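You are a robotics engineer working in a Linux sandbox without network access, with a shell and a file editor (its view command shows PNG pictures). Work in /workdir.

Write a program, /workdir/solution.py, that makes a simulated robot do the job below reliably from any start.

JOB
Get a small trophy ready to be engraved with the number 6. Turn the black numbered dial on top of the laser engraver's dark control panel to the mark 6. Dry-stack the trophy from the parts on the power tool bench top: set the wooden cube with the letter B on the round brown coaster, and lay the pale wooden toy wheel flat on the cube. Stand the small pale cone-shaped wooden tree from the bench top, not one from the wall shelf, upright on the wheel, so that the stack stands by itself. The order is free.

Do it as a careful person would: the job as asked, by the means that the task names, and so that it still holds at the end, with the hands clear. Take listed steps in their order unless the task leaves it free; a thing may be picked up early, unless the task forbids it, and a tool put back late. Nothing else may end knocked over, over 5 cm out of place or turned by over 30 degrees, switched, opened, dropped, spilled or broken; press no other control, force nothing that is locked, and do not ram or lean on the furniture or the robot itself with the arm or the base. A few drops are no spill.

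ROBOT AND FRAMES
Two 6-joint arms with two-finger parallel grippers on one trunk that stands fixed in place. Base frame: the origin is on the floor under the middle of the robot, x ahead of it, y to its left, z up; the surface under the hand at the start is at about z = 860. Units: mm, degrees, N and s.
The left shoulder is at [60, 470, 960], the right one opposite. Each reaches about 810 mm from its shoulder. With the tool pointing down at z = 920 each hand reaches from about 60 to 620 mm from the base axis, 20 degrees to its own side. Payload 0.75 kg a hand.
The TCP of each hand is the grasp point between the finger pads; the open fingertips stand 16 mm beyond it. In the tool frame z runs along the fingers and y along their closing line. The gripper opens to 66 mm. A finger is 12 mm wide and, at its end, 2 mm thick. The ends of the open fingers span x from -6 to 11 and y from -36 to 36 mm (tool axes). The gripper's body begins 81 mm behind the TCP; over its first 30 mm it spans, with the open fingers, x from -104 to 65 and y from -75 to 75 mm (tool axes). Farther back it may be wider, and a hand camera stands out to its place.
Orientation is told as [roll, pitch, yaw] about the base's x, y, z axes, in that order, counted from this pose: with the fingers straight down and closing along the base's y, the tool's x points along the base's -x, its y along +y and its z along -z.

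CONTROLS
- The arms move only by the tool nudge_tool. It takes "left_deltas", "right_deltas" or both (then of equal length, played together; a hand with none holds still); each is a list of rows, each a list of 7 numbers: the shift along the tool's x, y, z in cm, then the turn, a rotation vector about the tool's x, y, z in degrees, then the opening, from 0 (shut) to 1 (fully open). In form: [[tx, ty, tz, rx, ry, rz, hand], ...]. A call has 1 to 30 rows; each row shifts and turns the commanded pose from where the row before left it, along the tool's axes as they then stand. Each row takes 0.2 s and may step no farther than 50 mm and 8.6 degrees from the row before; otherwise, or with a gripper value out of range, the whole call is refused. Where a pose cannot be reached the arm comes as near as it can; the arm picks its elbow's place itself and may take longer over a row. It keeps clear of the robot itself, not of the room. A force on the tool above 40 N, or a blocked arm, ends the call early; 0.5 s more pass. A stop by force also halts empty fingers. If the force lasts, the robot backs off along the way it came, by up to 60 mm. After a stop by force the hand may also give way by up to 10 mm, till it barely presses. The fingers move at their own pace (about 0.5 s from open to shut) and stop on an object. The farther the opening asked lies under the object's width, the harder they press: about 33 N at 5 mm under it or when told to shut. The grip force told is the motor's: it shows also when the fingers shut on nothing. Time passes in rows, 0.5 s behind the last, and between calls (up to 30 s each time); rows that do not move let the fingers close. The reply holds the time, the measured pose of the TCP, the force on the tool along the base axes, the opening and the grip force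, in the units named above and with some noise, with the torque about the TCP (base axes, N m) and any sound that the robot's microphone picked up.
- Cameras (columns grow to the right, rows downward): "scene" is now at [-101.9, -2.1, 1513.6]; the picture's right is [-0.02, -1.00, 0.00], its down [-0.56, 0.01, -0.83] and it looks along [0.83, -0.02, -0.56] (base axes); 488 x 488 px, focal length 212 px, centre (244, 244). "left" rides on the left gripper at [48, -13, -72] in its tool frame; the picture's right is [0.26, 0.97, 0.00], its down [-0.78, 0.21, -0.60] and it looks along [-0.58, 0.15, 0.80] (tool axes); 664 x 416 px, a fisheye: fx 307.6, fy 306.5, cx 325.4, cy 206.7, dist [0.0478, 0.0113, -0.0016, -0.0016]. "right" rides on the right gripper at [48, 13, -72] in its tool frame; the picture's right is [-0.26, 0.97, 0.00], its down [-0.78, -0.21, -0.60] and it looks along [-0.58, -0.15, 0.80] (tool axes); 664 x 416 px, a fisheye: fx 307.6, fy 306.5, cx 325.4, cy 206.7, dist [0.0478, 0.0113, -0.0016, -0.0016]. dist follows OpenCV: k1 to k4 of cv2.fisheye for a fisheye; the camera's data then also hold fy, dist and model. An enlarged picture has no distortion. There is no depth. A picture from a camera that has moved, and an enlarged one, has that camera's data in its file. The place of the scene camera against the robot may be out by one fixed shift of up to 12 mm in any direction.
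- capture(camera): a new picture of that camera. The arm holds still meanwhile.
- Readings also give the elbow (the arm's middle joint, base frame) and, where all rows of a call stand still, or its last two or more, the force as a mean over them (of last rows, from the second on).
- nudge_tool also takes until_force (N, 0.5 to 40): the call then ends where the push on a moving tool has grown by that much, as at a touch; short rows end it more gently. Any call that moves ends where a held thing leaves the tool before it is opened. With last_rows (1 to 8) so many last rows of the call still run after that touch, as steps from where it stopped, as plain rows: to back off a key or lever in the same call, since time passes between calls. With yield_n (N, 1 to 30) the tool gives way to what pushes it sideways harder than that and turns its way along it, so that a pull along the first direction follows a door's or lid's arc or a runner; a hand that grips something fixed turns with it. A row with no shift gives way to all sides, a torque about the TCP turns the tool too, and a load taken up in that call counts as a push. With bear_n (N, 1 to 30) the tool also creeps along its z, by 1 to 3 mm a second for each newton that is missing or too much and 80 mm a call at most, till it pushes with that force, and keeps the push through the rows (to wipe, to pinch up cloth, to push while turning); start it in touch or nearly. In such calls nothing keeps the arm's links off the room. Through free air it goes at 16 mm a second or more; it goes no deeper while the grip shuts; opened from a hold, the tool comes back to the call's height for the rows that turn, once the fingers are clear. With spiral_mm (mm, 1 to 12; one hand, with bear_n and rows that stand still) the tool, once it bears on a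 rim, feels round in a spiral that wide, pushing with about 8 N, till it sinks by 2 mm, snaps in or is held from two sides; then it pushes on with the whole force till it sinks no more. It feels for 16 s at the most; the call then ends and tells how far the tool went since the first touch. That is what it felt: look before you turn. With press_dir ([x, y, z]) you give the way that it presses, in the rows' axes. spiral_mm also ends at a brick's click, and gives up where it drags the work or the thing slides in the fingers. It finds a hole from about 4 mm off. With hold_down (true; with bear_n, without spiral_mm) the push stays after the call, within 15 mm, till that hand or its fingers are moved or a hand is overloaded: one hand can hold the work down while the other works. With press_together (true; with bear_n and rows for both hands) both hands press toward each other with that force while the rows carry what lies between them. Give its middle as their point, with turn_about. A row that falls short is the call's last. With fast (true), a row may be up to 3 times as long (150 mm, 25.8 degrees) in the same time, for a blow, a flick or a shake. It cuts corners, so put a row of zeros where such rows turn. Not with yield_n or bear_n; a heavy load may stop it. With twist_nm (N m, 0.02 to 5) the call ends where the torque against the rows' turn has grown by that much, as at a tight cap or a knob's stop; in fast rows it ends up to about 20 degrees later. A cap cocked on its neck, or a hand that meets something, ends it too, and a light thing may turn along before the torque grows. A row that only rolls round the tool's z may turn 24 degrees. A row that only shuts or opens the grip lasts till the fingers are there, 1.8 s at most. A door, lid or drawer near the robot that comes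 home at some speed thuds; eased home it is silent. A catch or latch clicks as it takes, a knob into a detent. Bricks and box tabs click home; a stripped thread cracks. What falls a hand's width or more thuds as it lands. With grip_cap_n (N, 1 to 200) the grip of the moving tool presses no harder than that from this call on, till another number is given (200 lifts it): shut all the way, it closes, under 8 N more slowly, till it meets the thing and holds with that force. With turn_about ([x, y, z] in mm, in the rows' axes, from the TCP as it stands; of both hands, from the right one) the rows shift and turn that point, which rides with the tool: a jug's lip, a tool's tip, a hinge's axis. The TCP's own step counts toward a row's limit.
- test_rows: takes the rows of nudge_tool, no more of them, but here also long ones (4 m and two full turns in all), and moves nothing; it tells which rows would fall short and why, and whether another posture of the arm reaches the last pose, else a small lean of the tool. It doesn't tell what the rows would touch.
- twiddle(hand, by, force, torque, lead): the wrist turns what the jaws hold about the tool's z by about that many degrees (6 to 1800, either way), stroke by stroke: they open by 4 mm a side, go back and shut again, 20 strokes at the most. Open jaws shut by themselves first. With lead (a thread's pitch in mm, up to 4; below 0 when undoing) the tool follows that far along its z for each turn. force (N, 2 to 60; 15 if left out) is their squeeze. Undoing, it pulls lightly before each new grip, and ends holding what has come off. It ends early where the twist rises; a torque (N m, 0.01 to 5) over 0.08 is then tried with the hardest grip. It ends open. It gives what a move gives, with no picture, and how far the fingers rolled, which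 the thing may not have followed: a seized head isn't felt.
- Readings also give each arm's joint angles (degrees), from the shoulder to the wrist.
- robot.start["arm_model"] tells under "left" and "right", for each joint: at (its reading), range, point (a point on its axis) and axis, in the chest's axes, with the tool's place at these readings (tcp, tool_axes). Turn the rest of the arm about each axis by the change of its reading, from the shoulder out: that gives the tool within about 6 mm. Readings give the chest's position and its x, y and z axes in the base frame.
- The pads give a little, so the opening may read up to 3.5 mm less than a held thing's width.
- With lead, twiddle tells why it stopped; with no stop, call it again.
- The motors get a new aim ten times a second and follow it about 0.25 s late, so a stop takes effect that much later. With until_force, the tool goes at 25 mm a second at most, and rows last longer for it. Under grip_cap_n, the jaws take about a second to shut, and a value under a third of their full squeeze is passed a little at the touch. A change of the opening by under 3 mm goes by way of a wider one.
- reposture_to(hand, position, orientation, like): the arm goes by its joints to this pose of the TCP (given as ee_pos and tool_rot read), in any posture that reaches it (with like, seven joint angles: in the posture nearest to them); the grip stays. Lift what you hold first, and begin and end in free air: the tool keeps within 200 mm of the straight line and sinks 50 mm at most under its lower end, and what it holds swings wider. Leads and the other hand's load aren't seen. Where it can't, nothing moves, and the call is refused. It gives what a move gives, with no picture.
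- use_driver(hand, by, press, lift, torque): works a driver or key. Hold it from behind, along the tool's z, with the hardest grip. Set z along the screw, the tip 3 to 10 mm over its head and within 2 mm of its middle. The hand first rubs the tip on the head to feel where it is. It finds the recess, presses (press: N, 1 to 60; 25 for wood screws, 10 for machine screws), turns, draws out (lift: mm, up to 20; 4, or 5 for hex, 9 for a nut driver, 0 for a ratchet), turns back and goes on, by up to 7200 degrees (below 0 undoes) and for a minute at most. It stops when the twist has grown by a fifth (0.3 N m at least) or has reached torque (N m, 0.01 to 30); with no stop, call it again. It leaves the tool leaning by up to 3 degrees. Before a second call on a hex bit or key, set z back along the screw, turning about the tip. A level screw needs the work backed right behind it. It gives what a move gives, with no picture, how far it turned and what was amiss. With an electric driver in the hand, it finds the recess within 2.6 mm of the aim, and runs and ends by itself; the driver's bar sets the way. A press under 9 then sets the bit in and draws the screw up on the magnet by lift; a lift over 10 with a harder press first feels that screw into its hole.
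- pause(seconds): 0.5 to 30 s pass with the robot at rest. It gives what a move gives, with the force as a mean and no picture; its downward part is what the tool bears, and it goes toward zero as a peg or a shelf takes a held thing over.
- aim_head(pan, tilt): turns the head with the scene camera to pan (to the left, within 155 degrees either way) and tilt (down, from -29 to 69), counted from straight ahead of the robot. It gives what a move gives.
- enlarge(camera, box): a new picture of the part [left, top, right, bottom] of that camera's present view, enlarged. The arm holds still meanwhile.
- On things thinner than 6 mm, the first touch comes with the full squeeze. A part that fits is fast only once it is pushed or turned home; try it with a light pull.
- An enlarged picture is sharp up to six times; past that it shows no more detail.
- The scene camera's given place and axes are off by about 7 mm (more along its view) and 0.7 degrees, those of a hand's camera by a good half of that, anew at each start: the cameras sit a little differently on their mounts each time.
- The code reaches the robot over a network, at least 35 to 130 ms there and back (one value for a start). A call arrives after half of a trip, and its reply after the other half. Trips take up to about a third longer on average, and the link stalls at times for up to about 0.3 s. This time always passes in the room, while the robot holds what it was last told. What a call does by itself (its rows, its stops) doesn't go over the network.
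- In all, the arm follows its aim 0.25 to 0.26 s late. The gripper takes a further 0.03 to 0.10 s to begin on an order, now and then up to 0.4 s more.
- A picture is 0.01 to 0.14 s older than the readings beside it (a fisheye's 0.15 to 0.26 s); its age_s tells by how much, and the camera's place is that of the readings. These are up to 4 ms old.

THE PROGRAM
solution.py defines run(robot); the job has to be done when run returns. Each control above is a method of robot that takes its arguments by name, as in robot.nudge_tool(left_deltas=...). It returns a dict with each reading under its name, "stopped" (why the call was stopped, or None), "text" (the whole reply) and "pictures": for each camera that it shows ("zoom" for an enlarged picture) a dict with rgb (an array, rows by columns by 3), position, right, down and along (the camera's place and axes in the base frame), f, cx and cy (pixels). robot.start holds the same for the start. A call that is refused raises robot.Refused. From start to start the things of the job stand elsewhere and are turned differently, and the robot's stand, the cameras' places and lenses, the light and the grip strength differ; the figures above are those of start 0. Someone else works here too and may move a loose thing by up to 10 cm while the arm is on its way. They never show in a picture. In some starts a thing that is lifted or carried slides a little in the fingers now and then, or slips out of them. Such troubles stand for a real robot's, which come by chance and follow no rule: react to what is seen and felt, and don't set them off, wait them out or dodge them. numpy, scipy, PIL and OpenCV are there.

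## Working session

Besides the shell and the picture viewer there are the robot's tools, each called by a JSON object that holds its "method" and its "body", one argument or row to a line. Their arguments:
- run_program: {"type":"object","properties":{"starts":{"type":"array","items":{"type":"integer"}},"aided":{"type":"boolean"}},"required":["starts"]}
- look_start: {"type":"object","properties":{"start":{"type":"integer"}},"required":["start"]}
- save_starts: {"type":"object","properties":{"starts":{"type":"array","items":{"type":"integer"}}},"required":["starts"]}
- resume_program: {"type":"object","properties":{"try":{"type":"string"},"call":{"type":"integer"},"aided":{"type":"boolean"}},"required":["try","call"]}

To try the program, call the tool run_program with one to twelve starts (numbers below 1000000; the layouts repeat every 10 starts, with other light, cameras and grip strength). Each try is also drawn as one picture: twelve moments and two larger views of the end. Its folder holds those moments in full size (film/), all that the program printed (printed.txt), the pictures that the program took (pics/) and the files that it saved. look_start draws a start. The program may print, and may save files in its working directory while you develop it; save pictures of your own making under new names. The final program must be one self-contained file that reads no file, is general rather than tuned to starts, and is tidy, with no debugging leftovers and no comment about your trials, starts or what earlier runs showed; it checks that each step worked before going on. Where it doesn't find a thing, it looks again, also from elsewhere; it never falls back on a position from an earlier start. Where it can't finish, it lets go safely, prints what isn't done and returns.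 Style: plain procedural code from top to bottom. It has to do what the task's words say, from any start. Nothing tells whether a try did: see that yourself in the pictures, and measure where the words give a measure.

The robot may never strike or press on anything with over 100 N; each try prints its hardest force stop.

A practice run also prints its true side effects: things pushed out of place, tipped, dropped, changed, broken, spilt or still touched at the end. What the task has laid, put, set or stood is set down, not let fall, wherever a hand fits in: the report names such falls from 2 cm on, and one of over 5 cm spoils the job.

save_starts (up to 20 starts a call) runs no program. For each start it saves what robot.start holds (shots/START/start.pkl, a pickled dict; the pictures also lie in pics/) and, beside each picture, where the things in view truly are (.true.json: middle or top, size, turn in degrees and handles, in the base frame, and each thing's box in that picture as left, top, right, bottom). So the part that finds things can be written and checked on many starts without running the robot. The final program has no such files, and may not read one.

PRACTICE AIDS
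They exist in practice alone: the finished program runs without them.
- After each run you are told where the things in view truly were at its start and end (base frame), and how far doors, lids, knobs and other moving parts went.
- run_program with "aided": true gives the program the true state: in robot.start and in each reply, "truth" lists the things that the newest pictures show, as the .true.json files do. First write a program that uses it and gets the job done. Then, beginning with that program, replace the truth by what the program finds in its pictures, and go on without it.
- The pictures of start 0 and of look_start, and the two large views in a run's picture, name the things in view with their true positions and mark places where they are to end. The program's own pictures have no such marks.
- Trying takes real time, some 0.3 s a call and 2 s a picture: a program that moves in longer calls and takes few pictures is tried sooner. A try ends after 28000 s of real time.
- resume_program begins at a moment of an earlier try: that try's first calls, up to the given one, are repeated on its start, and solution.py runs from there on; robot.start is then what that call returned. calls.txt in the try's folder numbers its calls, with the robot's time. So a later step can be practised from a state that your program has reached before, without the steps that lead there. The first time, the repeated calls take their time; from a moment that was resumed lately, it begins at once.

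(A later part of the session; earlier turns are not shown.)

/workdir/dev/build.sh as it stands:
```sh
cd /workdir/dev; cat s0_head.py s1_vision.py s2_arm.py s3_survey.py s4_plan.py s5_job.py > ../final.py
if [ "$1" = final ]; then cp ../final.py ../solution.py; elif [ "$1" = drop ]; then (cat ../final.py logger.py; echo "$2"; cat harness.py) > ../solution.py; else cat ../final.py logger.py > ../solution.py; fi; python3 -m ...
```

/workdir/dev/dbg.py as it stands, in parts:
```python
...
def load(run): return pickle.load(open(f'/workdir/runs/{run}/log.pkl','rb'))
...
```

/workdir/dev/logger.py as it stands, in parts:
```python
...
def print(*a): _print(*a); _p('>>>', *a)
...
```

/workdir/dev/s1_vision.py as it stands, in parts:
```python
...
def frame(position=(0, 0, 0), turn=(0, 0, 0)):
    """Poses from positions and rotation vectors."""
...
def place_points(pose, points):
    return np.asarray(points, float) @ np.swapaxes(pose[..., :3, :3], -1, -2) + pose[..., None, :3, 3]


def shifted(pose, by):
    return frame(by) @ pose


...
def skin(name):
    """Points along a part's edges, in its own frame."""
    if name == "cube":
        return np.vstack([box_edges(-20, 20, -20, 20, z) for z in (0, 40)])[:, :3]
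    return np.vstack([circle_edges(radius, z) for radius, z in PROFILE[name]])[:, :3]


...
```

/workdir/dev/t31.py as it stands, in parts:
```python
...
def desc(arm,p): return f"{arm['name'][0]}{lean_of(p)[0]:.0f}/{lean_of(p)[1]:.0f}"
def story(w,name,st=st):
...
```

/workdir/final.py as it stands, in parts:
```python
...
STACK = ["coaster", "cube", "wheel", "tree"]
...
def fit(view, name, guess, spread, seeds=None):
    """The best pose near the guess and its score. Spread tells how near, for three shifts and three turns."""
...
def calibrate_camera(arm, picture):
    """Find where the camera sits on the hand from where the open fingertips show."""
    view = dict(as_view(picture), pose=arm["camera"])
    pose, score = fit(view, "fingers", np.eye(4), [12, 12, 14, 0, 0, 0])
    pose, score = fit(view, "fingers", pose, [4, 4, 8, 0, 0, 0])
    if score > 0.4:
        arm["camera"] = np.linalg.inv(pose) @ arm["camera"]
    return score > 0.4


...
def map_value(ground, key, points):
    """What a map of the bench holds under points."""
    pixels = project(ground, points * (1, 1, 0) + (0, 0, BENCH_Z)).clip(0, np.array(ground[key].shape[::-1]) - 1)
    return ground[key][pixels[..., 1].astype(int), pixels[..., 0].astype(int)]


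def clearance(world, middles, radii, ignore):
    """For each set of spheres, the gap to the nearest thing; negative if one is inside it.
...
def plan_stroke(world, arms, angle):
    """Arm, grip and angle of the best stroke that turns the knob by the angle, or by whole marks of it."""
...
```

```bash
cd /workdir/dev; cat t10.py; echo ------; cat t31.py
```

```text
exec(open('fake.py').read()); exec(open('s4_plan.py').read()); exec(open('s5_job.py').read()); import time,sys,copy
W=pickle.load(open('worlds.pkl','rb')); rng=np.random.default_rng(int(sys.argv[1]))
def desc(arm,p): return f"{arm['name'][0]}{lean_of(p)[0]:.0f}/{lean_of(p)[1]:.0f}"
cases=[('cube',0),('cube',90),('cube',-90),('tree',104),('tree',104),('wheel',90),('wheel',0),('cube',180),('tree',0)]
for it in range(int(sys.argv[2])):
    s=list(W)[rng.integers(len(W))]; w0,st=W[s]; w=dict(w0,poses=dict(w0['poses'])); arms=new_arms(st); name,tilt=cases[it%len(cases)]
    for below,n in zip(STACK,STACK[1:STACK.index(name)]): w['poses'][n]=top_of(below,w['poses'][below])
    old=w['poses'].pop(name); top=top_of(STACK[STACK.index(name)-1],w['poses'][STACK[STACK.index(name)-1]])
    while True:
        xy=old[:2,3]+(top-old)[:2,3]*rng.uniform(0,1)+rng.normal(size=2)*45
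        P=shifted(turned(on_bench(name,frame(turn=(0,tilt,0))),np.zeros(3),rng.uniform(0,360)),(*xy,0))
        pts=place_points(P,skin(name))+(0,0,1)
        if clearance(w,pts[None],np.zeros(len(pts)),None)[0]>0.5 and map_value(w['ground'],'edge',pts).min()>0: break
    w['poses'][name]=P; out=[]; t=time.time()
    for k in range(4):
        arm,pick,g=plan_move(w,arms,name,top)
        if arm is None: out.append('NONE'); break
        lo=lookout(w,arm,pick); ok=plan_way(w,arm,lo) is not None and plan_way(w,dict(arm,read=lo),backed(pick,60)) is not None; r0=stand_risk(w,arm,name,pick[None])[0]
        start=w['poses'].pop(name); a=dict(arm,part=name,held=np.linalg.inv(pick)@start,read=lifted(pick,16),width=44)
        goal=best_goal(w,a,turned(top,top[:3,3],np.arange(0,360,5))) if g is top else g
        place=goal@np.linalg.inv(a['held']); way=plan_way(w,a,lifted(place,HOVER)); w['poses'][name]=goal
        out.append('%s(%.1f)>%s(%.1f)%s %s'%(desc(arm,pick),r0,desc(arm,place),stand_risk(w,a,name,place[None])[0],'' if ok else ' NOWAY1','NOWAY2' if way is None else 'n%d h%d'%(len(way),(way@a['held'])[:,2,3].max()-860)))
        if g is top: break
    print(s,name,tilt,xy.round(0),'%.0f'%heading(P[:3,2]),' | '.join(out),'%.0fs'%(time.time()-t),flush=True)
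------
# planner on saved worlds: t31.py FILE:NAME ...
exec(open('fake.py').read()); exec(open('s4_plan.py').read()); exec(open('s5_job.py').read()); import time,sys,copy
st=pickle.load(open('worlds.pkl','rb'))[15][1]
def desc(arm,p): return f"{arm['name'][0]}{lean_of(p)[0]:.0f}/{lean_of(p)[1]:.0f}"
def story(w,name,st=st):
    arms=new_arms(st); below=STACK[STACK.index(name)-1]; top=top_of(below,w['poses'][below]); out=[]; t=time.time()
    for k in range(4):
        arm,pick,g=plan_move(w,arms,name,top)
        if arm is None: out.append('NONE'); break
        lo=lookout(w,arm,pick); ok=plan_way(w,arm,lo) is not None and plan_way(w,dict(arm,read=lo),backed(pick,60)) is not None; r0=stand_risk(w,arm,name,pick[None])[0]
        start=w['poses'].pop(name); a=dict(arm,part=name,held=np.linalg.inv(pick)@start,read=lifted(pick,16),width=44)
        goal=best_goal(w,a,turned(top,top[:3,3],np.arange(0,360,5))) if g is top else g
        place=goal@np.linalg.inv(a['held']); way=plan_way(w,a,lifted(place,HOVER)); w['poses'][name]=goal
        out.append('%s(%.1f z%.0f)>%s(%.1f)%s %s'%(desc(arm,pick),r0,np.linalg.solve(start,pick)[2,3],desc(arm,place),stand_risk(w,a,name,place[None])[0],'' if ok else ' NOWAY1','NOWAY2' if way is None else 'n%d h%d'%(len(way),(way@a['held'])[:,2,3].max()-860)))
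        if g is top: break
    return ' | '.join(out)+' %.0fs'%(time.time()-t)
if __name__=='__main__':
  for a in sys.argv[1:]:
    f,name=a.split(':'); w=pickle.load(open(f+'.pkl','rb')); P=w['poses'][name]; print(f,(P-w['poses']['coaster'])[:3,3].round(0),P[:3,2].round(2),story(w,name),flush=True)
```

```bash
cd /workdir/dev; cat > t44.py <<'EOF'
# whole-job planning on made-up layouts: t44.py SEED COUNT
import sys; A=sys.argv[1:]; sys.argv=sys.argv[:1]; exec(open('t31.py').read())
W=pickle.load(open('worlds.pkl','rb')); rng=np.random.default_rng(int(A[0])); _na=new_arms
for it in range(int(A[1])):
    s=list(W)[rng.integers(len(W))]; w0,st0=W[s]; w=dict(w0,poses=dict(w0['poses'])); P=w['poses']; d=P['panel'][:3,3]
    dial=np.array([rng.choice([510,560,610,660,660,710]),rng.choice([80,130,180,230,280,330,380])]); sh=np.array([*(d[:2]-dial),0])
    def new_arms(st):
        arms=_na(st0)
        for a in arms: a['shoulder']=a['shoulder']+sh; a['read']=a['aim']=shifted(a['read'],sh)
        return arms
    del P['cube'],P['coaster']
    for name,lo,hi in [('coaster',(-200,-370),(90,-100)),('cube',(-280,-330),(0,60))]:
        while True:
            xy=d[:2]+rng.uniform(lo,hi); Q=frame((*xy,860),(0,0,rng.uniform(0,360))); pts=place_points(Q,skin(name))+(0,0,30)
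            if clearance(w,pts[None]*[1,1,0]+[0,0,866],np.zeros(len(pts))-100,None)[0]>100+(30 if name=='coaster' else 15) and map_value(w['ground'],'edge',Q[None,:3,3])[0]>(30 if name=='coaster' else 3): break
        P[name]=Q
    arms=new_arms(0); arm,pick,stroke=plan_stroke(w,arms,-90.)
    print(dial,'cube',(P['cube'][:2,3]-sh[:2]).round(),'coaster',(P['coaster'][:2,3]-sh[:2]).round(),'dial',arm and desc(arm,pick),stroke,end=' ')
    for name in STACK[1:]:
        r=story(w,name); bad='NO' in r; print(name[0],r if bad else r.count('|')+1,end=' ')
        if bad: break
    print(flush=True)
EOF
(timeout 560 python3 t44.py 1 30 > /tmp/o1 2>&1 &) ; timeout 560 python3 t44.py 2 30 > /tmp/o2 2>&1; sleep 2; cat /tmp/o1 /tmp/o2 | sed -E 's/\. / /g; s/\.\]/]/g; s/ +/ /g' | sort | cut -c1-150
```

```text
[510 130] cube [510 -80] coaster [426 -99] dial l8/32 -90.0 c 1 w 1 t 1 
[510 280] cube [308 113] coaster [399 132] dial l23/20 -90.0 c 1 w 1 t 1 
[510 280] cube [396 72] coaster [461 -46] dial l23/20 -90.0 c 1 w 1 t 1 
[510 280] cube [406 27] coaster [549 111] dial l22/20 -90.0 c 1 w 1 t 1 
[510 330] cube [244 204] coaster [416 137] dial l30/20 -90.0 c 1 w 1 t 1 
[510 330] cube [350 48] coaster [493 63] dial l29/20 -90.0 c 1 w 1 t 1 
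[510 380] cube [401 63] coaster [467 219] dial l37/20 -90.0 c 1 w 1 t 1 
[510 80] cube [252 -60] coaster [539 -85] dial l8/44 -90.0 c 1 w 1 t 1 
[510 80] cube [254 -67] coaster [445 -69] dial l8/44 -90.0 c 1 w 1 t 1 
[510 80] cube [412 -13] coaster [ 484 -220] dial l1/44 -90.0 c 1 w 1 t 1 
[560 230] cube [340 204] coaster [511 -11] dial l23/32 -90.0 c 1 w 1 t 1 
[560 230] cube [453 -38] coaster [547 -81] dial l23/32 -90.0 c 1 w 1 t 1 
[560 280] cube [328 243] coaster [556 64] dial l23/24 -90.0 c 1 w 1 t 1 
[560 380] cube [543 128] coaster [427 237] dial l37/20 -90.0 c 1 w 1 t 1 
[560 80] cube [ 517 -201] coaster [507 -78] dial l-8/44 -60.0 c 1 w 1 t 1 
[560 80] cube [317 -99] coaster [639 -87] dial l-8/44 -60.0 c 1 w 1 t 1 
[560 80] cube [377 -51] coaster [ 483 -119] dial l-8/44 -60.0 c 1 w 1 t 1 
[610 180] cube [ 474 -105] coaster [689 6] dial l0/44 -60.0 c NONE 1s 
[610 180] cube [483 -29] coaster [621 -27] dial l1/44 -60.0 c 1 w 1 t 1 
[610 230] cube [406 179] coaster [560 43] dial l22/44 -90.0 c 1 w 1 t 1 
[610 230] cube [474 85] coaster [528 0] dial l23/44 -90.0 c 1 w 1 t 1 
[610 280] cube [373 149] coaster [575 -47] dial l23/40 -90.0 c 1 w 1 t 1 
[610 280] cube [389 303] coaster [493 112] dial l30/40 -90.0 c 1 w 1 t 1 
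[610 330] cube [336 322] coaster [544 199] dial l30/32 -90.0 c 1 w 1 t 1 
[610 330] cube [346 184] coaster [570 131] dial l30/32 -90.0 c 1 w 1 t 1 
[610 330] cube [371 320] coaster [558 98] dial l30/32 -90.0 c 1 w 1 t 1 
[610 330] cube [499 44] coaster [582 167] dial l30/32 -90.0 c 1 w 1 t 1 
[660 180] cube [428 89] coaster [576 -95] dial l-8/48 -30.0 c 1 w 1 t 1 
[660 180] cube [461 155] coaster [636 28] dial l-7/48 -30.0 c 1 w 1 t 1 
[660 180] cube [508 -6] coaster [599 44] dial l-8/48 -30.0 c 1 w 1 t 1 
[660 180] cube [580 27] coaster [548 -91] dial l-7/48 -30.0 c 1 w 1 t 1 
[660 180] cube [619 81] coaster [ 593 -173] dial l-8/48 -30.0 c NONE 1s 
[660 230] cube [408 86] coaster [572 26] dial l8/48 -60.0 c 1 w 1 t 1 
[660 230] cube [465 139] coaster [566 1] dial l7/48 -60.0 c 1 w 1 t 1 
[660 230] cube [482 75] coaster [630 87] dial l7/48 -60.0 c 2 w 1 t 1 
[660 230] cube [605 43] coaster [706 38] dial l8/48 -60.0 c 2 w 4 t 1 
[660 280] cube [398 -30] coaster [640 -22] dial l15/44 -60.0 c 1 w 1 t 1 
[660 280] cube [434 273] coaster [728 85] dial l15/44 -60.0 c 1 w 4 t 1 
[660 280] cube [652 54] coaster [661 151] dial l15/44 -60.0 c 1 w 1 t 1 
[660 330] cube [465 177] coaster [583 183] dial l30/48 -90.0 c 1 w 1 t 1 
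[660 330] cube [487 196] coaster [564 133] dial l31/48 -90.0 c 1 w 1 t 1 
[660 330] cube [534 113] coaster [622 153] dial l30/48 -90.0 c 1 w 1 t 1 
[660 380] cube [386 96] coaster [655 238] dial l37/48 -90.0 c 1 w 1 t 1 
[660 380] cube [432 228] coaster [623 218] dial l38/48 -90.0 c 1 w 1 t 1 
[660 380] cube [512 157] coaster [708 243] dial l37/48 -90.0 c 1 w 1 t 1 
[660 380] cube [556 54] coaster [740 238] dial l37/48 -90.0 c 1 w 1 t 1 
[660 380] cube [638 150] coaster [550 246] dial l37/44 -90.0 c 1 w 1 t 1 
[660 80] cube [ 569 -142] coaster [ 617 -264] dial None None c 1 w 1 t 1 
[660 80] cube [ 585 -147] coaster [ 692 -124] dial None None c 1 w 1 t 1 
[710 130] cube [ 472 -183] coaster [ 636 -178] dial None None c 1 w 1 t 1 
[710 130] cube [440 125] coaster [619 -72] dial None None c 1 w 1 t 1 
[710 130] cube [526 12] coaster [720 -63] dial None None c 2 w 4 t 1 
[710 230] cube [586 95] coaster [775 41] dial l-8/52 -30.0 c NONE 1s 
[710 280] cube [490 199] coaster [719 136] dial l-8/52 -30.0 c 1 w 1 t 1 
[710 330] cube [616 32] coaster [715 158] dial l0/48 -30.0 c 1 w 1 t 1 
[710 330] cube [640 224] coaster [690 96] dial l-1/48 -30.0 c 1 w 1 t 1 
[710 330] cube [662 194] coaster [569 199] dial l1/48 -30.0 c NONE 2s 
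[710 380] cube [604 200] coaster [688 33] dial l8/48 -30.0 c 1 w 1 t 1 
[710 380] cube [615 146] coaster [650 252] dial l8/48 -30.0 c 1 w 1 t 1 
[710 80] cube [535 -86] coaster [ 731 -102] dial None None c 1 w 1 t 1 
```

```bash
cd /workdir/dev; python3 - <<'EOF'
s=open('s2_arm.py').read()
s=s.replace('''    pose, score = fit(view, "fingers", np.eye(4), [12, 12, 14, 0, 0, 0])
''','''    pose, _ = fit(view, "fingers", np.eye(4), [12, 12, 14, 0, 0, 0])
''').replace('''        arm["camera"] = np.linalg.inv(pose) @ arm["camera"]
    return score > 0.4
''','''        arm["camera"] = np.linalg.inv(pose) @ arm["camera"]
''')
open('s2_arm.py','w').write(s)
EOF
sh build.sh final; cp ../final.py ../v8.py; python3 - <<'EOF'
import ast,re
src=open('/workdir/solution.py').read(); t=ast.parse(src)
names=[n.name for n in t.body if isinstance(n,ast.FunctionDef)]+[x.id for n in t.body if isinstance(n,ast.Assign) for tg in n.targets for x in ast.walk(tg) if isinstance(x,ast.Name)]
used=[n.id for n in ast.walk(t) if isinstance(n,ast.Name) and isinstance(n.ctx,ast.Load)]
print('unused top-level',[n for n in names if n not in used])
for f in t.body:
    if isinstance(f,ast.FunctionDef):
        st={n.id for n in ast.walk(f) if isinstance(n,ast.Name) and isinstance(n.ctx,ast.Store)}|{a.arg for a in f.args.args}
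        ld={n.id for n in ast.walk(f) if isinstance(n,ast.Name) and isinstance(n.ctx,ast.Load)}
        if st-ld-{'_'}: print(f.name,st-ld-{'_'})
print(len(src.splitlines()),max(map(len,src.splitlines())),re.findall(r'open\(|truth|pickle|trial|debug',src))
EOF
```

```text
unused top-level []
1407 118 []
```

{"method": "run_program", "body": {
  "starts": [95,96,97,98,99,100,101,102,103,104]
}}

```text
start 95: the program ran to its end; ended at 356 s after 166 calls; force stops 0; side effects: none; picture: runs/030_start95/film.png
truly, at the start (base frame, mm): laser engraver numeral dial middle [610.0, 180.0, 1064.0], turned to 90.0 degrees (shut 0.0, open 270.0); letter block middle [373.0, 42.0, 880.0], turned -67.0 degrees; coaster middle [587.0, -51.0, 867.0], turned 155.0 degrees; toy wheel middle [400.0, -50.0, 867.0], turned 90.0 degrees; turned tree middle [430.0, -170.0, 911.0], turned 90.0 degrees; laser engraver lid middle [596.0, 450.0, 1041.0], turned to -0.0 degrees (shut 0.0, open 92.0); battery pack middle [518.0, -530.0, 897.0], turned -139.0 degrees; laser engraver start button middle [500.0, 200.0, 1054.0], slid to -0.0 (shut 0.0, open 4.0); battery pack middle [490.0, -350.0, 886.0], turned -95.0 degrees; laser engraver mode dial middle [436.0, 180.0, 960.0], turned to -0.0 degrees (shut 0.0, open 90.0); laser engraver stop button middle [500.0, 160.0, 1054.0], slid to -0.0 (shut 0.0, open 4.0); cordless drill trigger middle [638.0, -563.0, 897.0], slid to -0.0 (shut 0.0, open 8.0); cordless drill middle [630.0, -560.0, 897.0], turned -83.0 degrees
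truly, at the end (base frame, mm): laser engraver numeral dial middle [610.0, 180.0, 1064.0], turned to 179.0 degrees (shut 0.0, open 270.0); letter block middle [587.0, -48.0, 894.0], turned -49.0 degrees; coaster middle [588.0, -51.0, 867.0], turned 155.0 degrees; toy wheel middle [588.0, -49.0, 921.0], turned 54.0 degrees; turned tree middle [589.0, -51.0, 979.0], turned 91.0 degrees; laser engraver lid middle [596.0, 450.0, 1041.0], turned to -0.0 degrees (shut 0.0, open 92.0); battery pack release button middle [435.0, -345.0, 882.0], turned to -0.0 degrees (shut 0.0, open 12.0); battery pack middle [518.0, -530.0, 897.0], turned -139.0 degrees; laser engraver start button middle [500.0, 200.0, 1054.0], slid to -0.0 (shut 0.0, open 4.0); battery pack middle [490.0, -350.0, 886.0], turned -95.0 degrees; laser engraver mode dial middle [436.0, 180.0, 960.0], turned to -0.0 degrees (shut 0.0, open 90.0); laser engraver stop button middle [500.0, 160.0, 1054.0], slid to -0.0 (shut 0.0, open 4.0); cordless drill trigger middle [638.0, -563.0, 897.0], slid to -0.0 (shut 0.0, open 8.0); cordless drill middle [630.0, -560.0, 897.0], turned -83.0 degrees
truly, parts that move: laser engraver numeral dial turns from 0 (shut) to 270 (open) degrees: 90 at the start, 90 to 179.2 on the way, 179 at the end; laser engraver lid turns from 0 (shut) to 92 (open) degrees: -0 at the start, -0 to -0 on the way, -0 at the end; laser engraver start button slides from 0 (shut) to 4 (open) mm: -0 at the start, -0 to -0 on the way, -0 at the end; laser engraver mode dial turns from 0 (shut) to 90 (open) degrees: -0 at the start, -0 to -0 on the way, -0 at the end; laser engraver stop button slides from 0 (shut) to 4 (open) mm: -0 at the start, -0 to -0 on the way, -0 at the end; cordless drill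 trigger slides from 0 (shut) to 8 (open) mm: -0 at the start, -0 to -0 on the way, -0 at the end; battery pack release button turns from 0 (shut) to 12 (open) degrees: -0 at the start, -0 to -0 on the way, -0 at the end; power tool bench second upper drawer slides from 0 (shut) to 336 (open) mm: 0 at the start, 0 to 0 on the way, 0 at the end
The job is done.

start 96: the program ran to its end; ended at 354 s after 166 calls; force stops 0; side effects: none; picture: runs/030_start96/film.png
truly, at the start (base frame, mm): laser engraver numeral dial middle [610.0, 180.0, 1064.0], turned to 90.0 degrees (shut 0.0, open 270.0); letter block middle [336.0, 74.0, 880.0], turned -90.0 degrees; coaster middle [524.0, 6.0, 867.0], turned 80.0 degrees; toy wheel middle [400.0, -50.0, 867.0], turned 90.0 degrees; turned tree middle [430.0, -170.0, 911.0], turned 90.0 degrees; laser engraver lid middle [596.0, 450.0, 1041.0], turned to -0.0 degrees (shut 0.0, open 92.0); battery pack middle [518.0, -530.0, 897.0], turned -139.0 degrees; battery pack middle [490.0, -350.0, 886.0], turned -95.0 degrees; laser engraver mode dial middle [436.0, 180.0, 960.0], turned to -0.0 degrees (shut 0.0, open 90.0); cordless drill trigger middle [638.0, -563.0, 897.0], slid to -0.0 (shut 0.0, open 8.0); cordless drill middle [630.0, -560.0, 897.0], turned -83.0 degrees
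truly, at the end (base frame, mm): laser engraver numeral dial middle [610.0, 180.0, 1064.0], turned to 180.3 degrees (shut 0.0, open 270.0); letter block middle [524.0, 6.0, 894.0], turned -135.0 degrees; coaster middle [524.0, 6.0, 867.0], turned 80.0 degrees; toy wheel middle [524.0, 5.0, 921.0], turned 103.0 degrees; turned tree middle [525.0, 2.0, 979.0], turned 110.0 degrees; laser engraver lid middle [596.0, 450.0, 1041.0], turned to -0.0 degrees (shut 0.0, open 92.0); battery pack middle [518.0, -530.0, 897.0], turned -139.0 degrees; battery pack middle [490.0, -350.0, 886.0], turned -95.0 degrees; laser engraver mode dial middle [436.0, 180.0, 960.0], turned to -0.0 degrees (shut 0.0, open 90.0); cordless drill trigger middle [638.0, -563.0, 897.0], slid to -0.0 (shut 0.0, open 8.0); cordless drill middle [630.0, -560.0, 897.0], turned -83.0 degrees
truly, parts that move: laser engraver numeral dial turns from 0 (shut) to 270 (open) degrees: 90 at the start, 90 to 180.3 on the way, 180.3 at the end; laser engraver lid turns from 0 (shut) to 92 (open) degrees: -0 at the start, -0 to -0 on the way, -0 at the end; laser engraver mode dial turns from 0 (shut) to 90 (open) degrees: -0 at the start, -0 to -0 on the way, -0 at the end; cordless drill trigger slides from 0 (shut) to 8 (open) mm: -0 at the start, -0 to -0 on the way, -0 at the end; battery pack release button turns from 0 (shut) to 12 (open) degrees: -0 at the start, -0 to -0 on the way, -0 at the end; laser engraver start button slides from 0 (shut) to 4 (open) mm: -0 at the start, -0 to -0 on the way, -0 at the end; laser engraver stop button slides from 0 (shut) to 4 (open) mm: -0 at the start, -0 to -0 on the way, -0 at the end; power tool bench second upper drawer slides from 0 (shut) to 336 (open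) mm: 0 at the start, 0 to 0 on the way, 0 at the end
The cube is not where it was seen.
The job is done.

start 97: the program ran to its end; ended at 314 s after 149 calls; force stops 0; side effects: none; picture: runs/030_start97/film.png
truly, at the start (base frame, mm): laser engraver numeral dial middle [560.0, 230.0, 1064.0], turned to 90.0 degrees (shut 0.0, open 270.0); letter block middle [326.0, 206.0, 880.0], turned -58.0 degrees; coaster middle [490.0, 63.0, 867.0], turned -90.0 degrees; toy wheel middle [350.0, 0.0, 867.0], turned 90.0 degrees; turned tree middle [380.0, -120.0, 911.0], turned 90.0 degrees; laser engraver lid middle [546.0, 500.0, 1041.0], turned to -0.0 degrees (shut 0.0, open 92.0); laser engraver start button middle [450.0, 250.0, 1054.0], slid to -0.0 (shut 0.0, open 4.0); battery pack middle [468.0, -480.0, 897.0], turned -139.0 degrees; laser engraver stop button middle [450.0, 210.0, 1054.0], slid to -0.0 (shut 0.0, open 4.0); laser engraver mode dial middle [386.0, 230.0, 960.0], turned to -0.0 degrees (shut 0.0, open 90.0); battery pack release button middle [385.0, -295.0, 882.0], turned to -0.0 degrees (shut 0.0, open 12.0); battery pack middle [440.0, -300.0, 886.0], turned -95.0 degrees; cordless drill trigger middle [588.0, -513.0, 897.0], slid to -0.0 (shut 0.0, open 8.0); cordless drill middle [580.0, -510.0, 897.0], turned -83.0 degrees
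truly, at the end (base frame, mm): laser engraver numeral dial middle [560.0, 230.0, 1064.0], turned to 180.6 degrees (shut 0.0, open 270.0); letter block middle [491.0, 64.0, 894.0], turned -95.0 degrees; coaster middle [490.0, 63.0, 867.0], turned -90.0 degrees; toy wheel middle [492.0, 65.0, 921.0], turned 128.0 degrees; turned tree middle [492.0, 66.0, 979.0], turned 148.0 degrees; laser engraver lid middle [546.0, 500.0, 1041.0], turned to -0.0 degrees (shut 0.0, open 92.0); battery pack middle [468.0, -480.0, 897.0], turned -139.0 degrees; laser engraver mode dial middle [386.0, 230.0, 960.0], turned to -0.0 degrees (shut 0.0, open 90.0); battery pack release button middle [385.0, -295.0, 882.0], turned to -0.0 degrees (shut 0.0, open 12.0); battery pack middle [440.0, -300.0, 886.0], turned -95.0 degrees; cordless drill trigger middle [588.0, -513.0, 897.0], slid to -0.0 (shut 0.0, open 8.0); cordless drill middle [580.0, -510.0, 897.0], turned -83.0 degrees
truly, parts that move: laser engraver numeral dial turns from 0 (shut) to 270 (open) degrees: 90 at the start, 90 to 180.7 on the way, 180.6 at the end; laser engraver lid turns from 0 (shut) to 92 (open) degrees: -0 at the start, -0 to -0 on the way, -0 at the end; laser engraver start button slides from 0 (shut) to 4 (open) mm: -0 at the start, -0 to -0 on the way, -0 at the end; laser engraver stop button slides from 0 (shut) to 4 (open) mm: -0 at the start, -0 to -0 on the way, -0 at the end; laser engraver mode dial turns from 0 (shut) to 90 (open) degrees: -0 at the start, -0 to -0 on the way, -0 at the end; battery pack release button turns from 0 (shut) to 12 (open) degrees: -0 at the start, -0 to -0 on the way, -0 at the end; cordless drill trigger slides from 0 (shut) to 8 (open) mm: -0 at the start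, -0 to -0 on the way, -0 at the end; power tool bench second upper drawer slides from 0 (shut) to 336 (open) mm: 0 at the start, 0 to 0 on the way, 0 at the end
The wheel is not where it was seen.
The job is done.

start 98: the program ran to its end; ended at 285 s after 132 calls; force stops 0; side effects: none; picture: runs/030_start98/film.png
truly, at the start (base frame, mm): laser engraver numeral dial middle [560.0, 230.0, 1064.0], turned to 90.0 degrees (shut 0.0, open 270.0); letter block middle [380.0, 91.0, 880.0], turned 129.0 degrees; coaster middle [511.0, 39.0, 867.0], turned -142.0 degrees; toy wheel middle [350.0, 0.0, 867.0], turned 90.0 degrees; turned tree middle [380.0, -120.0, 911.0], turned 90.0 degrees; laser engraver lid middle [546.0, 500.0, 1041.0], turned to -0.0 degrees (shut 0.0, open 92.0); laser engraver start button middle [450.0, 250.0, 1054.0], slid to -0.0 (shut 0.0, open 4.0); battery pack middle [468.0, -480.0, 897.0], turned -139.0 degrees; laser engraver stop button middle [450.0, 210.0, 1054.0], slid to -0.0 (shut 0.0, open 4.0); laser engraver mode dial middle [386.0, 230.0, 960.0], turned to -0.0 degrees (shut 0.0, open 90.0); battery pack release button middle [385.0, -295.0, 882.0], turned to -0.0 degrees (shut 0.0, open 12.0); battery pack middle [440.0, -300.0, 886.0], turned -95.0 degrees; cordless drill trigger middle [588.0, -513.0, 897.0], slid to -0.0 (shut 0.0, open 8.0); cordless drill middle [580.0, -510.0, 897.0], turned -83.0 degrees
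truly, at the end (base frame, mm): laser engraver numeral dial middle [560.0, 230.0, 1064.0], turned to 179.5 degrees (shut 0.0, open 270.0); letter block middle [512.0, 39.0, 894.0], turned 140.0 degrees; coaster middle [511.0, 39.0, 867.0], turned -142.0 degrees; toy wheel middle [512.0, 39.0, 921.0], turned 110.0 degrees; turned tree middle [512.0, 39.0, 979.0], turned 118.0 degrees; laser engraver lid middle [546.0, 500.0, 1041.0], turned to -0.0 degrees (shut 0.0, open 92.0); laser engraver start button middle [450.0, 250.0, 1054.0], slid to -0.0 (shut 0.0, open 4.0); battery pack middle [468.0, -480.0, 897.0], turned -139.0 degrees; laser engraver stop button middle [450.0, 210.0, 1054.0], slid to -0.0 (shut 0.0, open 4.0); laser engraver mode dial middle [386.0, 230.0, 960.0], turned to -0.0 degrees (shut 0.0, open 90.0); battery pack release button middle [385.0, -295.0, 882.0], turned to -0.0 degrees (shut 0.0, open 12.0); battery pack middle [440.0, -300.0, 886.0], turned -95.0 degrees; cordless drill trigger middle [588.0, -513.0, 897.0], slid to -0.0 (shut 0.0, open 8.0); cordless drill middle [580.0, -510.0, 897.0], turned -83.0 degrees
truly, parts that move: laser engraver numeral dial turns from 0 (shut) to 270 (open) degrees: 90 at the start, 90 to 179.5 on the way, 179.5 at the end; laser engraver lid turns from 0 (shut) to 92 (open) degrees: -0 at the start, -0 to -0 on the way, -0 at the end; laser engraver start button slides from 0 (shut) to 4 (open) mm: -0 at the start, -0 to -0 on the way, -0 at the end; laser engraver stop button slides from 0 (shut) to 4 (open) mm: -0 at the start, -0 to -0 on the way, -0 at the end; laser engraver mode dial turns from 0 (shut) to 90 (open) degrees: -0 at the start, -0 to -0 on the way, -0 at the end; battery pack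 release button turns from 0 (shut) to 12 (open) degrees: -0 at the start, -0 to -0 on the way, -0 at the end; cordless drill trigger slides from 0 (shut) to 8 (open) mm: -0 at the start, -0 to -0 on the way, -0 at the end; power tool bench second upper drawer slides from 0 (shut) to 336 (open) mm: 0 at the start, 0 to 0 on the way, 0 at the end
The job is done.

start 99: the program ran to its end; ended at 274 s after 127 calls; force stops 0; side effects: none; picture: runs/030_start99/film.png
truly, at the start (base frame, mm): laser engraver numeral dial middle [560.0, 230.0, 1064.0], turned to 90.0 degrees (shut 0.0, open 270.0); letter block middle [316.0, 92.0, 880.0], turned 83.0 degrees; coaster middle [493.0, 28.0, 867.0], turned -73.0 degrees; toy wheel middle [350.0, 0.0, 867.0], turned 90.0 degrees; turned tree middle [380.0, -120.0, 911.0], turned 90.0 degrees; laser engraver lid middle [546.0, 500.0, 1041.0], turned to -0.0 degrees (shut 0.0, open 92.0); laser engraver start button middle [450.0, 250.0, 1054.0], slid to -0.0 (shut 0.0, open 4.0); battery pack middle [468.0, -480.0, 897.0], turned -139.0 degrees; laser engraver stop button middle [450.0, 210.0, 1054.0], slid to -0.0 (shut 0.0, open 4.0); laser engraver mode dial middle [386.0, 230.0, 960.0], turned to -0.0 degrees (shut 0.0, open 90.0); battery pack release button middle [385.0, -295.0, 882.0], turned to -0.0 degrees (shut 0.0, open 12.0); battery pack middle [440.0, -300.0, 886.0], turned -95.0 degrees; cordless drill trigger middle [588.0, -513.0, 897.0], slid to -0.0 (shut 0.0, open 8.0); cordless drill middle [580.0, -510.0, 897.0], turned -83.0 degrees
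truly, at the end (base frame, mm): laser engraver numeral dial middle [560.0, 230.0, 1064.0], turned to 179.7 degrees (shut 0.0, open 270.0); letter block middle [495.0, 29.0, 894.0], turned 45.0 degrees; coaster middle [493.0, 28.0, 867.0], turned -73.0 degrees; toy wheel middle [495.0, 29.0, 921.0], turned 103.0 degrees; turned tree middle [495.0, 29.0, 979.0], turned 105.0 degrees; laser engraver lid middle [546.0, 500.0, 1041.0], turned to -0.0 degrees (shut 0.0, open 92.0); laser engraver start button middle [450.0, 250.0, 1054.0], slid to -0.0 (shut 0.0, open 4.0); battery pack middle [468.0, -480.0, 897.0], turned -139.0 degrees; laser engraver stop button middle [450.0, 210.0, 1054.0], slid to -0.0 (shut 0.0, open 4.0); laser engraver mode dial middle [386.0, 230.0, 960.0], turned to -0.0 degrees (shut 0.0, open 90.0); battery pack release button middle [385.0, -295.0, 882.0], turned to -0.0 degrees (shut 0.0, open 12.0); battery pack middle [440.0, -300.0, 886.0], turned -95.0 degrees; cordless drill trigger middle [588.0, -513.0, 897.0], slid to -0.0 (shut 0.0, open 8.0); cordless drill middle [580.0, -510.0, 897.0], turned -83.0 degrees
truly, parts that move: laser engraver numeral dial turns from 0 (shut) to 270 (open) degrees: 90 at the start, 90 to 179.7 on the way, 179.7 at the end; laser engraver lid turns from 0 (shut) to 92 (open) degrees: -0 at the start, -0 to -0 on the way, -0 at the end; laser engraver start button slides from 0 (shut) to 4 (open) mm: -0 at the start, -0 to -0 on the way, -0 at the end; laser engraver stop button slides from 0 (shut) to 4 (open) mm: -0 at the start, -0 to -0 on the way, -0 at the end; laser engraver mode dial turns from 0 (shut) to 90 (open) degrees: -0 at the start, -0 to -0 on the way, -0 at the end; battery pack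 release button turns from 0 (shut) to 12 (open) degrees: -0 at the start, -0 to -0 on the way, -0 at the end; cordless drill trigger slides from 0 (shut) to 8 (open) mm: -0 at the start, -0 to -0 on the way, -0 at the end; power tool bench second upper drawer slides from 0 (shut) to 336 (open) mm: 0 at the start, 0 to 0 on the way, 0 at the end
The job is done.

start 100: the program ran to its end; ended at 302 s after 147 calls; force stops 0; side effects: none; picture: runs/030_start100/film.png
truly, at the start (base frame, mm): laser engraver numeral dial middle [560.0, 130.0, 1064.0], turned to 90.0 degrees (shut 0.0, open 270.0); letter block middle [371.0, 67.0, 880.0], turned -112.0 degrees; coaster middle [451.0, -79.0, 867.0], turned -107.0 degrees; toy wheel middle [350.0, -100.0, 867.0], turned 90.0 degrees; turned tree middle [380.0, -220.0, 911.0], turned 90.0 degrees; laser engraver lid middle [546.0, 400.0, 1041.0], turned to -0.0 degrees (shut 0.0, open 92.0); battery pack release button middle [385.0, -395.0, 882.0], turned to -0.0 degrees (shut 0.0, open 12.0); battery pack middle [440.0, -400.0, 886.0], turned -95.0 degrees; battery pack middle [468.0, -580.0, 897.0], turned -139.0 degrees; laser engraver start button middle [450.0, 150.0, 1054.0], slid to -0.0 (shut 0.0, open 4.0); laser engraver mode dial middle [386.0, 130.0, 960.0], turned to -0.0 degrees (shut 0.0, open 90.0); laser engraver stop button middle [450.0, 110.0, 1054.0], slid to -0.0 (shut 0.0, open 4.0); cordless drill middle [580.0, -610.0, 897.0], turned -83.0 degrees; cordless drill trigger middle [588.0, -613.0, 897.0], slid to -0.0 (shut 0.0, open 8.0)
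truly, at the end (base frame, mm): laser engraver numeral dial middle [560.0, 130.0, 1064.0], turned to 179.4 degrees (shut 0.0, open 270.0); letter block middle [451.0, -79.0, 894.0], turned -160.0 degrees; coaster middle [451.0, -79.0, 867.0], turned -107.0 degrees; toy wheel middle [451.0, -79.0, 921.0], turned 45.0 degrees; turned tree middle [449.0, -79.0, 979.0], turned 92.0 degrees; laser engraver lid middle [546.0, 400.0, 1041.0], turned to -0.0 degrees (shut 0.0, open 92.0); battery pack release button middle [385.0, -395.0, 882.0], turned to -0.0 degrees (shut 0.0, open 12.0); battery pack middle [440.0, -400.0, 886.0], turned -95.0 degrees; battery pack middle [468.0, -580.0, 897.0], turned -139.0 degrees; laser engraver start button middle [450.0, 150.0, 1054.0], slid to -0.0 (shut 0.0, open 4.0); laser engraver mode dial middle [386.0, 130.0, 960.0], turned to -0.0 degrees (shut 0.0, open 90.0); cordless drill middle [580.0, -610.0, 897.0], turned -83.0 degrees; cordless drill trigger middle [588.0, -613.0, 897.0], slid to -0.0 (shut 0.0, open 8.0)
truly, parts that move: laser engraver numeral dial turns from 0 (shut) to 270 (open) degrees: 90 at the start, 90 to 179.4 on the way, 179.4 at the end; laser engraver lid turns from 0 (shut) to 92 (open) degrees: -0 at the start, -0 to -0 on the way, -0 at the end; battery pack release button turns from 0 (shut) to 12 (open) degrees: -0 at the start, -0 to -0 on the way, -0 at the end; laser engraver start button slides from 0 (shut) to 4 (open) mm: -0 at the start, -0 to -0 on the way, -0 at the end; laser engraver mode dial turns from 0 (shut) to 90 (open) degrees: -0 at the start, -0 to -0 on the way, -0 at the end; laser engraver stop button slides from 0 (shut) to 4 (open) mm: -0 at the start, -0 to -0 on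 the way, -0 at the end; cordless drill trigger slides from 0 (shut) to 8 (open) mm: -0 at the start, -0 to -0 on the way, -0 at the end; power tool bench second upper drawer slides from 0 (shut) to 336 (open) mm: 0 at the start, 0 to 0 on the way, 0 at the end
The wheel is not where it was seen.
The job is done.

start 101: the program ran to its end; ended at 258 s after 127 calls; force stops 0; side effects: none; picture: runs/030_start101/film.png
truly, at the start (base frame, mm): laser engraver numeral dial middle [560.0, 180.0, 1064.0], turned to 90.0 degrees (shut 0.0, open 270.0); letter block middle [309.0, 55.0, 880.0], turned -25.0 degrees; coaster middle [458.0, -7.0, 867.0], turned -18.0 degrees; toy wheel middle [350.0, -50.0, 867.0], turned 90.0 degrees; turned tree middle [380.0, -170.0, 911.0], turned 90.0 degrees; laser engraver lid middle [546.0, 450.0, 1041.0], turned to -0.0 degrees (shut 0.0, open 92.0); battery pack release button middle [385.0, -345.0, 882.0], turned to -0.0 degrees (shut 0.0, open 12.0); battery pack middle [468.0, -530.0, 897.0], turned -139.0 degrees; laser engraver start button middle [450.0, 200.0, 1054.0], slid to -0.0 (shut 0.0, open 4.0); battery pack middle [440.0, -350.0, 886.0], turned -95.0 degrees; laser engraver stop button middle [450.0, 160.0, 1054.0], slid to -0.0 (shut 0.0, open 4.0); laser engraver mode dial middle [386.0, 180.0, 960.0], turned to -0.0 degrees (shut 0.0, open 90.0); cordless drill trigger middle [588.0, -563.0, 897.0], slid to -0.0 (shut 0.0, open 8.0); cordless drill middle [580.0, -560.0, 897.0], turned -83.0 degrees
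truly, at the end (base frame, mm): laser engraver numeral dial middle [560.0, 180.0, 1064.0], turned to 180.3 degrees (shut 0.0, open 270.0); letter block middle [460.0, -4.0, 894.0], turned -39.0 degrees; coaster middle [458.0, -7.0, 867.0], turned -18.0 degrees; toy wheel middle [459.0, -3.0, 921.0], turned 76.0 degrees; turned tree middle [458.0, -3.0, 979.0], turned 95.0 degrees; laser engraver lid middle [546.0, 450.0, 1041.0], turned to -0.0 degrees (shut 0.0, open 92.0); battery pack release button middle [385.0, -345.0, 882.0], turned to -0.0 degrees (shut 0.0, open 12.0); battery pack middle [468.0, -530.0, 897.0], turned -139.0 degrees; laser engraver start button middle [450.0, 200.0, 1054.0], slid to -0.0 (shut 0.0, open 4.0); battery pack middle [440.0, -350.0, 886.0], turned -95.0 degrees; laser engraver stop button middle [450.0, 160.0, 1054.0], slid to -0.0 (shut 0.0, open 4.0); laser engraver mode dial middle [386.0, 180.0, 960.0], turned to -0.0 degrees (shut 0.0, open 90.0); cordless drill trigger middle [588.0, -563.0, 897.0], slid to -0.0 (shut 0.0, open 8.0); cordless drill middle [580.0, -560.0, 897.0], turned -83.0 degrees
truly, parts that move: laser engraver numeral dial turns from 0 (shut) to 270 (open) degrees: 90 at the start, 90 to 182.5 on the way, 180.3 at the end; laser engraver lid turns from 0 (shut) to 92 (open) degrees: -0 at the start, -0 to -0 on the way, -0 at the end; battery pack release button turns from 0 (shut) to 12 (open) degrees: -0 at the start, -0 to -0 on the way, -0 at the end; laser engraver start button slides from 0 (shut) to 4 (open) mm: -0 at the start, -0 to -0 on the way, -0 at the end; laser engraver stop button slides from 0 (shut) to 4 (open) mm: -0 at the start, -0 to -0 on the way, -0 at the end; laser engraver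 mode dial turns from 0 (shut) to 90 (open) degrees: -0 at the start, -0 to -0 on the way, -0 at the end; cordless drill trigger slides from 0 (shut) to 8 (open) mm: -0 at the start, -0 to -0 on the way, -0 at the end; power tool bench second upper drawer slides from 0 (shut) to 336 (open) mm: 0 at the start, 0 to 0 on the way, 0 at the end
The job is done.

start 102: the program ran to its end; ended at 386 s after 179 calls; force stops 0; side effects: none; picture: runs/030_start102/film.png
truly, at the start (base frame, mm): laser engraver numeral dial middle [660.0, 230.0, 1064.0], turned to 90.0 degrees (shut 0.0, open 270.0); letter block middle [546.0, 132.0, 880.0], turned -118.0 degrees; coaster middle [627.0, -125.0, 867.0], turned -100.0 degrees; toy wheel middle [450.0, 0.0, 867.0], turned 90.0 degrees; turned tree middle [480.0, -120.0, 911.0], turned 90.0 degrees; laser engraver start button middle [550.0, 250.0, 1054.0], slid to -0.0 (shut 0.0, open 4.0); laser engraver mode dial middle [486.0, 230.0, 960.0], turned to -0.0 degrees (shut 0.0, open 90.0); laser engraver lid middle [646.0, 500.0, 1041.0], turned to -0.0 degrees (shut 0.0, open 92.0); battery pack middle [568.0, -480.0, 897.0], turned -139.0 degrees; battery pack release button middle [485.0, -295.0, 882.0], turned to -0.0 degrees (shut 0.0, open 12.0); laser engraver stop button middle [550.0, 210.0, 1054.0], slid to -0.0 (shut 0.0, open 4.0); battery pack middle [540.0, -300.0, 886.0], turned -95.0 degrees
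truly, at the end (base frame, mm): laser engraver numeral dial middle [660.0, 230.0, 1064.0], turned to 179.4 degrees (shut 0.0, open 270.0); letter block middle [628.0, -126.0, 894.0], turned -137.0 degrees; coaster middle [627.0, -125.0, 867.0], turned -100.0 degrees; toy wheel middle [628.0, -128.0, 921.0], turned 99.0 degrees; turned tree middle [627.0, -129.0, 979.0], turned 75.0 degrees; laser engraver start button middle [550.0, 250.0, 1054.0], slid to -0.0 (shut 0.0, open 4.0); laser engraver mode dial middle [486.0, 230.0, 960.0], turned to -0.0 degrees (shut 0.0, open 90.0); laser engraver lid middle [646.0, 500.0, 1041.0], turned to -0.0 degrees (shut 0.0, open 92.0); battery pack middle [568.0, -480.0, 897.0], turned -139.0 degrees; battery pack release button middle [485.0, -295.0, 882.0], turned to -0.0 degrees (shut 0.0, open 12.0); laser engraver stop button middle [550.0, 210.0, 1054.0], slid to -0.0 (shut 0.0, open 4.0); battery pack middle [540.0, -300.0, 886.0], turned -95.0 degrees
truly, parts that move: laser engraver numeral dial turns from 0 (shut) to 270 (open) degrees: 90 at the start, 90 to 179.6 on the way, 179.4 at the end; laser engraver start button slides from 0 (shut) to 4 (open) mm: -0 at the start, -0 to -0 on the way, -0 at the end; laser engraver mode dial turns from 0 (shut) to 90 (open) degrees: -0 at the start, -0 to -0 on the way, -0 at the end; laser engraver lid turns from 0 (shut) to 92 (open) degrees: -0 at the start, -0 to -0 on the way, -0 at the end; battery pack release button turns from 0 (shut) to 12 (open) degrees: -0 at the start, -0 to -0 on the way, -0 at the end; laser engraver stop button slides from 0 (shut) to 4 (open) mm: -0 at the start, -0 to -0 on the way, -0 at the end; power tool bench second upper drawer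 slides from 0 (shut) to 336 (open) mm: 0 at the start, 0 to 0 on the way, 0 at the end; power tool bench second centre drawer slides from 0 (shut) to 336 (open) mm: 0 at the start, 0 to 0 on the way, 0 at the end
The job is done.

start 103: the program ran to its end; ended at 269 s after 128 calls; force stops 0; side effects: none; picture: runs/030_start103/film.png
truly, at the start (base frame, mm): laser engraver numeral dial middle [560.0, 130.0, 1064.0], turned to 90.0 degrees (shut 0.0, open 270.0); letter block middle [351.0, 130.0, 880.0], turned 132.0 degrees; coaster middle [526.0, -150.0, 867.0], turned 45.0 degrees; toy wheel middle [350.0, -100.0, 867.0], turned 90.0 degrees; turned tree middle [380.0, -220.0, 911.0], turned 90.0 degrees; laser engraver lid middle [546.0, 400.0, 1041.0], turned to -0.0 degrees (shut 0.0, open 92.0); battery pack release button middle [385.0, -395.0, 882.0], turned to -0.0 degrees (shut 0.0, open 12.0); battery pack middle [440.0, -400.0, 886.0], turned -95.0 degrees; battery pack middle [468.0, -580.0, 897.0], turned -139.0 degrees; laser engraver start button middle [450.0, 150.0, 1054.0], slid to -0.0 (shut 0.0, open 4.0); laser engraver mode dial middle [386.0, 130.0, 960.0], turned to -0.0 degrees (shut 0.0, open 90.0); laser engraver stop button middle [450.0, 110.0, 1054.0], slid to -0.0 (shut 0.0, open 4.0); cordless drill middle [580.0, -610.0, 897.0], turned -83.0 degrees; cordless drill trigger middle [588.0, -613.0, 897.0], slid to -0.0 (shut 0.0, open 8.0)
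truly, at the end (base frame, mm): laser engraver numeral dial middle [560.0, 130.0, 1064.0], turned to 181.0 degrees (shut 0.0, open 270.0); letter block middle [528.0, -148.0, 894.0], turned 133.0 degrees; coaster middle [526.0, -150.0, 867.0], turned 45.0 degrees; toy wheel middle [528.0, -147.0, 921.0], turned 71.0 degrees; turned tree middle [526.0, -147.0, 979.0], turned 90.0 degrees; laser engraver lid middle [546.0, 400.0, 1041.0], turned to -0.0 degrees (shut 0.0, open 92.0); battery pack release button middle [385.0, -395.0, 882.0], turned to -0.0 degrees (shut 0.0, open 12.0); battery pack middle [440.0, -400.0, 886.0], turned -95.0 degrees; battery pack middle [468.0, -580.0, 897.0], turned -139.0 degrees; laser engraver start button middle [450.0, 150.0, 1054.0], slid to -0.0 (shut 0.0, open 4.0); laser engraver mode dial middle [386.0, 130.0, 960.0], turned to -0.0 degrees (shut 0.0, open 90.0); laser engraver stop button middle [450.0, 110.0, 1054.0], slid to -0.0 (shut 0.0, open 4.0); cordless drill middle [580.0, -610.0, 897.0], turned -83.0 degrees; cordless drill trigger middle [588.0, -613.0, 897.0], slid to -0.0 (shut 0.0, open 8.0)
truly, parts that move: laser engraver numeral dial turns from 0 (shut) to 270 (open) degrees: 90 at the start, 90 to 181 on the way, 181 at the end; laser engraver lid turns from 0 (shut) to 92 (open) degrees: -0 at the start, -0 to -0 on the way, -0 at the end; battery pack release button turns from 0 (shut) to 12 (open) degrees: -0 at the start, -0 to -0 on the way, -0 at the end; laser engraver start button slides from 0 (shut) to 4 (open) mm: -0 at the start, -0 to -0 on the way, -0 at the end; laser engraver mode dial turns from 0 (shut) to 90 (open) degrees: -0 at the start, -0 to -0 on the way, -0 at the end; laser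 engraver stop button slides from 0 (shut) to 4 (open) mm: -0 at the start, -0 to -0 on the way, -0 at the end; cordless drill trigger slides from 0 (shut) to 8 (open) mm: -0 at the start, -0 to -0 on the way, -0 at the end; power tool bench second upper drawer slides from 0 (shut) to 336 (open) mm: 0 at the start, 0 to 0 on the way, 0 at the end
The job is done.

start 104: the program ran to its end; ended at 277 s after 128 calls; force stops 0; side effects: none; picture: runs/030_start104/film.png
truly, at the start (base frame, mm): laser engraver numeral dial middle [560.0, 330.0, 1064.0], turned to 90.0 degrees (shut 0.0, open 270.0); letter block middle [338.0, 176.0, 880.0], turned 130.0 degrees; coaster middle [630.0, 153.0, 867.0], turned -180.0 degrees; toy wheel middle [350.0, 100.0, 867.0], turned 90.0 degrees; turned tree middle [380.0, -20.0, 911.0], turned 90.0 degrees; laser engraver start button middle [450.0, 350.0, 1054.0], slid to -0.0 (shut 0.0, open 4.0); laser engraver stop button middle [450.0, 310.0, 1054.0], slid to -0.0 (shut 0.0, open 4.0); laser engraver mode dial middle [386.0, 330.0, 960.0], turned to -0.0 degrees (shut 0.0, open 90.0); laser engraver lid middle [546.0, 600.0, 1041.0], turned to -0.0 degrees (shut 0.0, open 92.0); battery pack release button middle [473.0, -435.0, 897.0], turned to -0.0 degrees (shut 0.0, open 12.0); battery pack middle [468.0, -380.0, 897.0], turned -139.0 degrees; cordless drill trigger middle [588.0, -413.0, 897.0], slid to -0.0 (shut 0.0, open 8.0); battery pack release button middle [385.0, -195.0, 882.0], turned to -0.0 degrees (shut 0.0, open 12.0); battery pack middle [468.0, -730.0, 897.0], turned -167.0 degrees; cordless drill middle [580.0, -410.0, 897.0], turned -83.0 degrees; battery pack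 middle [440.0, -200.0, 886.0], turned -95.0 degrees
truly, at the end (base frame, mm): laser engraver numeral dial middle [560.0, 330.0, 1064.0], turned to 180.5 degrees (shut 0.0, open 270.0); letter block middle [632.0, 153.0, 894.0], turned 161.0 degrees; coaster middle [631.0, 153.0, 867.0], turned -180.0 degrees; toy wheel middle [630.0, 154.0, 921.0], turned 115.0 degrees; turned tree middle [628.0, 157.0, 979.0], turned 122.0 degrees; laser engraver start button middle [450.0, 350.0, 1054.0], slid to -0.0 (shut 0.0, open 4.0); laser engraver stop button middle [450.0, 310.0, 1054.0], slid to -0.0 (shut 0.0, open 4.0); laser engraver mode dial middle [386.0, 330.0, 960.0], turned to -0.0 degrees (shut 0.0, open 90.0); laser engraver lid middle [546.0, 600.0, 1041.0], turned to -0.0 degrees (shut 0.0, open 92.0); battery pack release button middle [473.0, -435.0, 897.0], turned to -0.0 degrees (shut 0.0, open 12.0); battery pack middle [468.0, -380.0, 897.0], turned -139.0 degrees; cordless drill trigger middle [588.0, -413.0, 897.0], slid to -0.0 (shut 0.0, open 8.0); battery pack release button middle [385.0, -195.0, 882.0], turned to -0.0 degrees (shut 0.0, open 12.0); battery pack middle [468.0, -730.0, 897.0], turned -167.0 degrees; cordless drill middle [580.0, -410.0, 897.0], turned -83.0 degrees; battery pack middle [440.0, -200.0, 886.0], turned -95.0 degrees
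truly, parts that move: laser engraver numeral dial turns from 0 (shut) to 270 (open) degrees: 90 at the start, 90 to 180.6 on the way, 180.5 at the end; laser engraver start button slides from 0 (shut) to 4 (open) mm: -0 at the start, -0 to -0 on the way, -0 at the end; laser engraver stop button slides from 0 (shut) to 4 (open) mm: -0 at the start, -0 to -0 on the way, -0 at the end; laser engraver mode dial turns from 0 (shut) to 90 (open) degrees: -0 at the start, -0 to -0 on the way, -0 at the end; laser engraver lid turns from 0 (shut) to 92 (open) degrees: -0 at the start, -0 to -0 on the way, -0 at the end; battery pack release button turns from 0 (shut) to 12 (open) degrees: -0 at the start, -0 to -0 on the way, -0 at the end; cordless drill trigger slides from 0 (shut) to 8 (open) mm: -0 at the start, -0 to -0 on the way, -0 at the end; battery pack release button turns from 0 (shut) to 12 (open) degrees: -0 at the start, -0 to -0 on the way, -0 at the end
The job is done.
```

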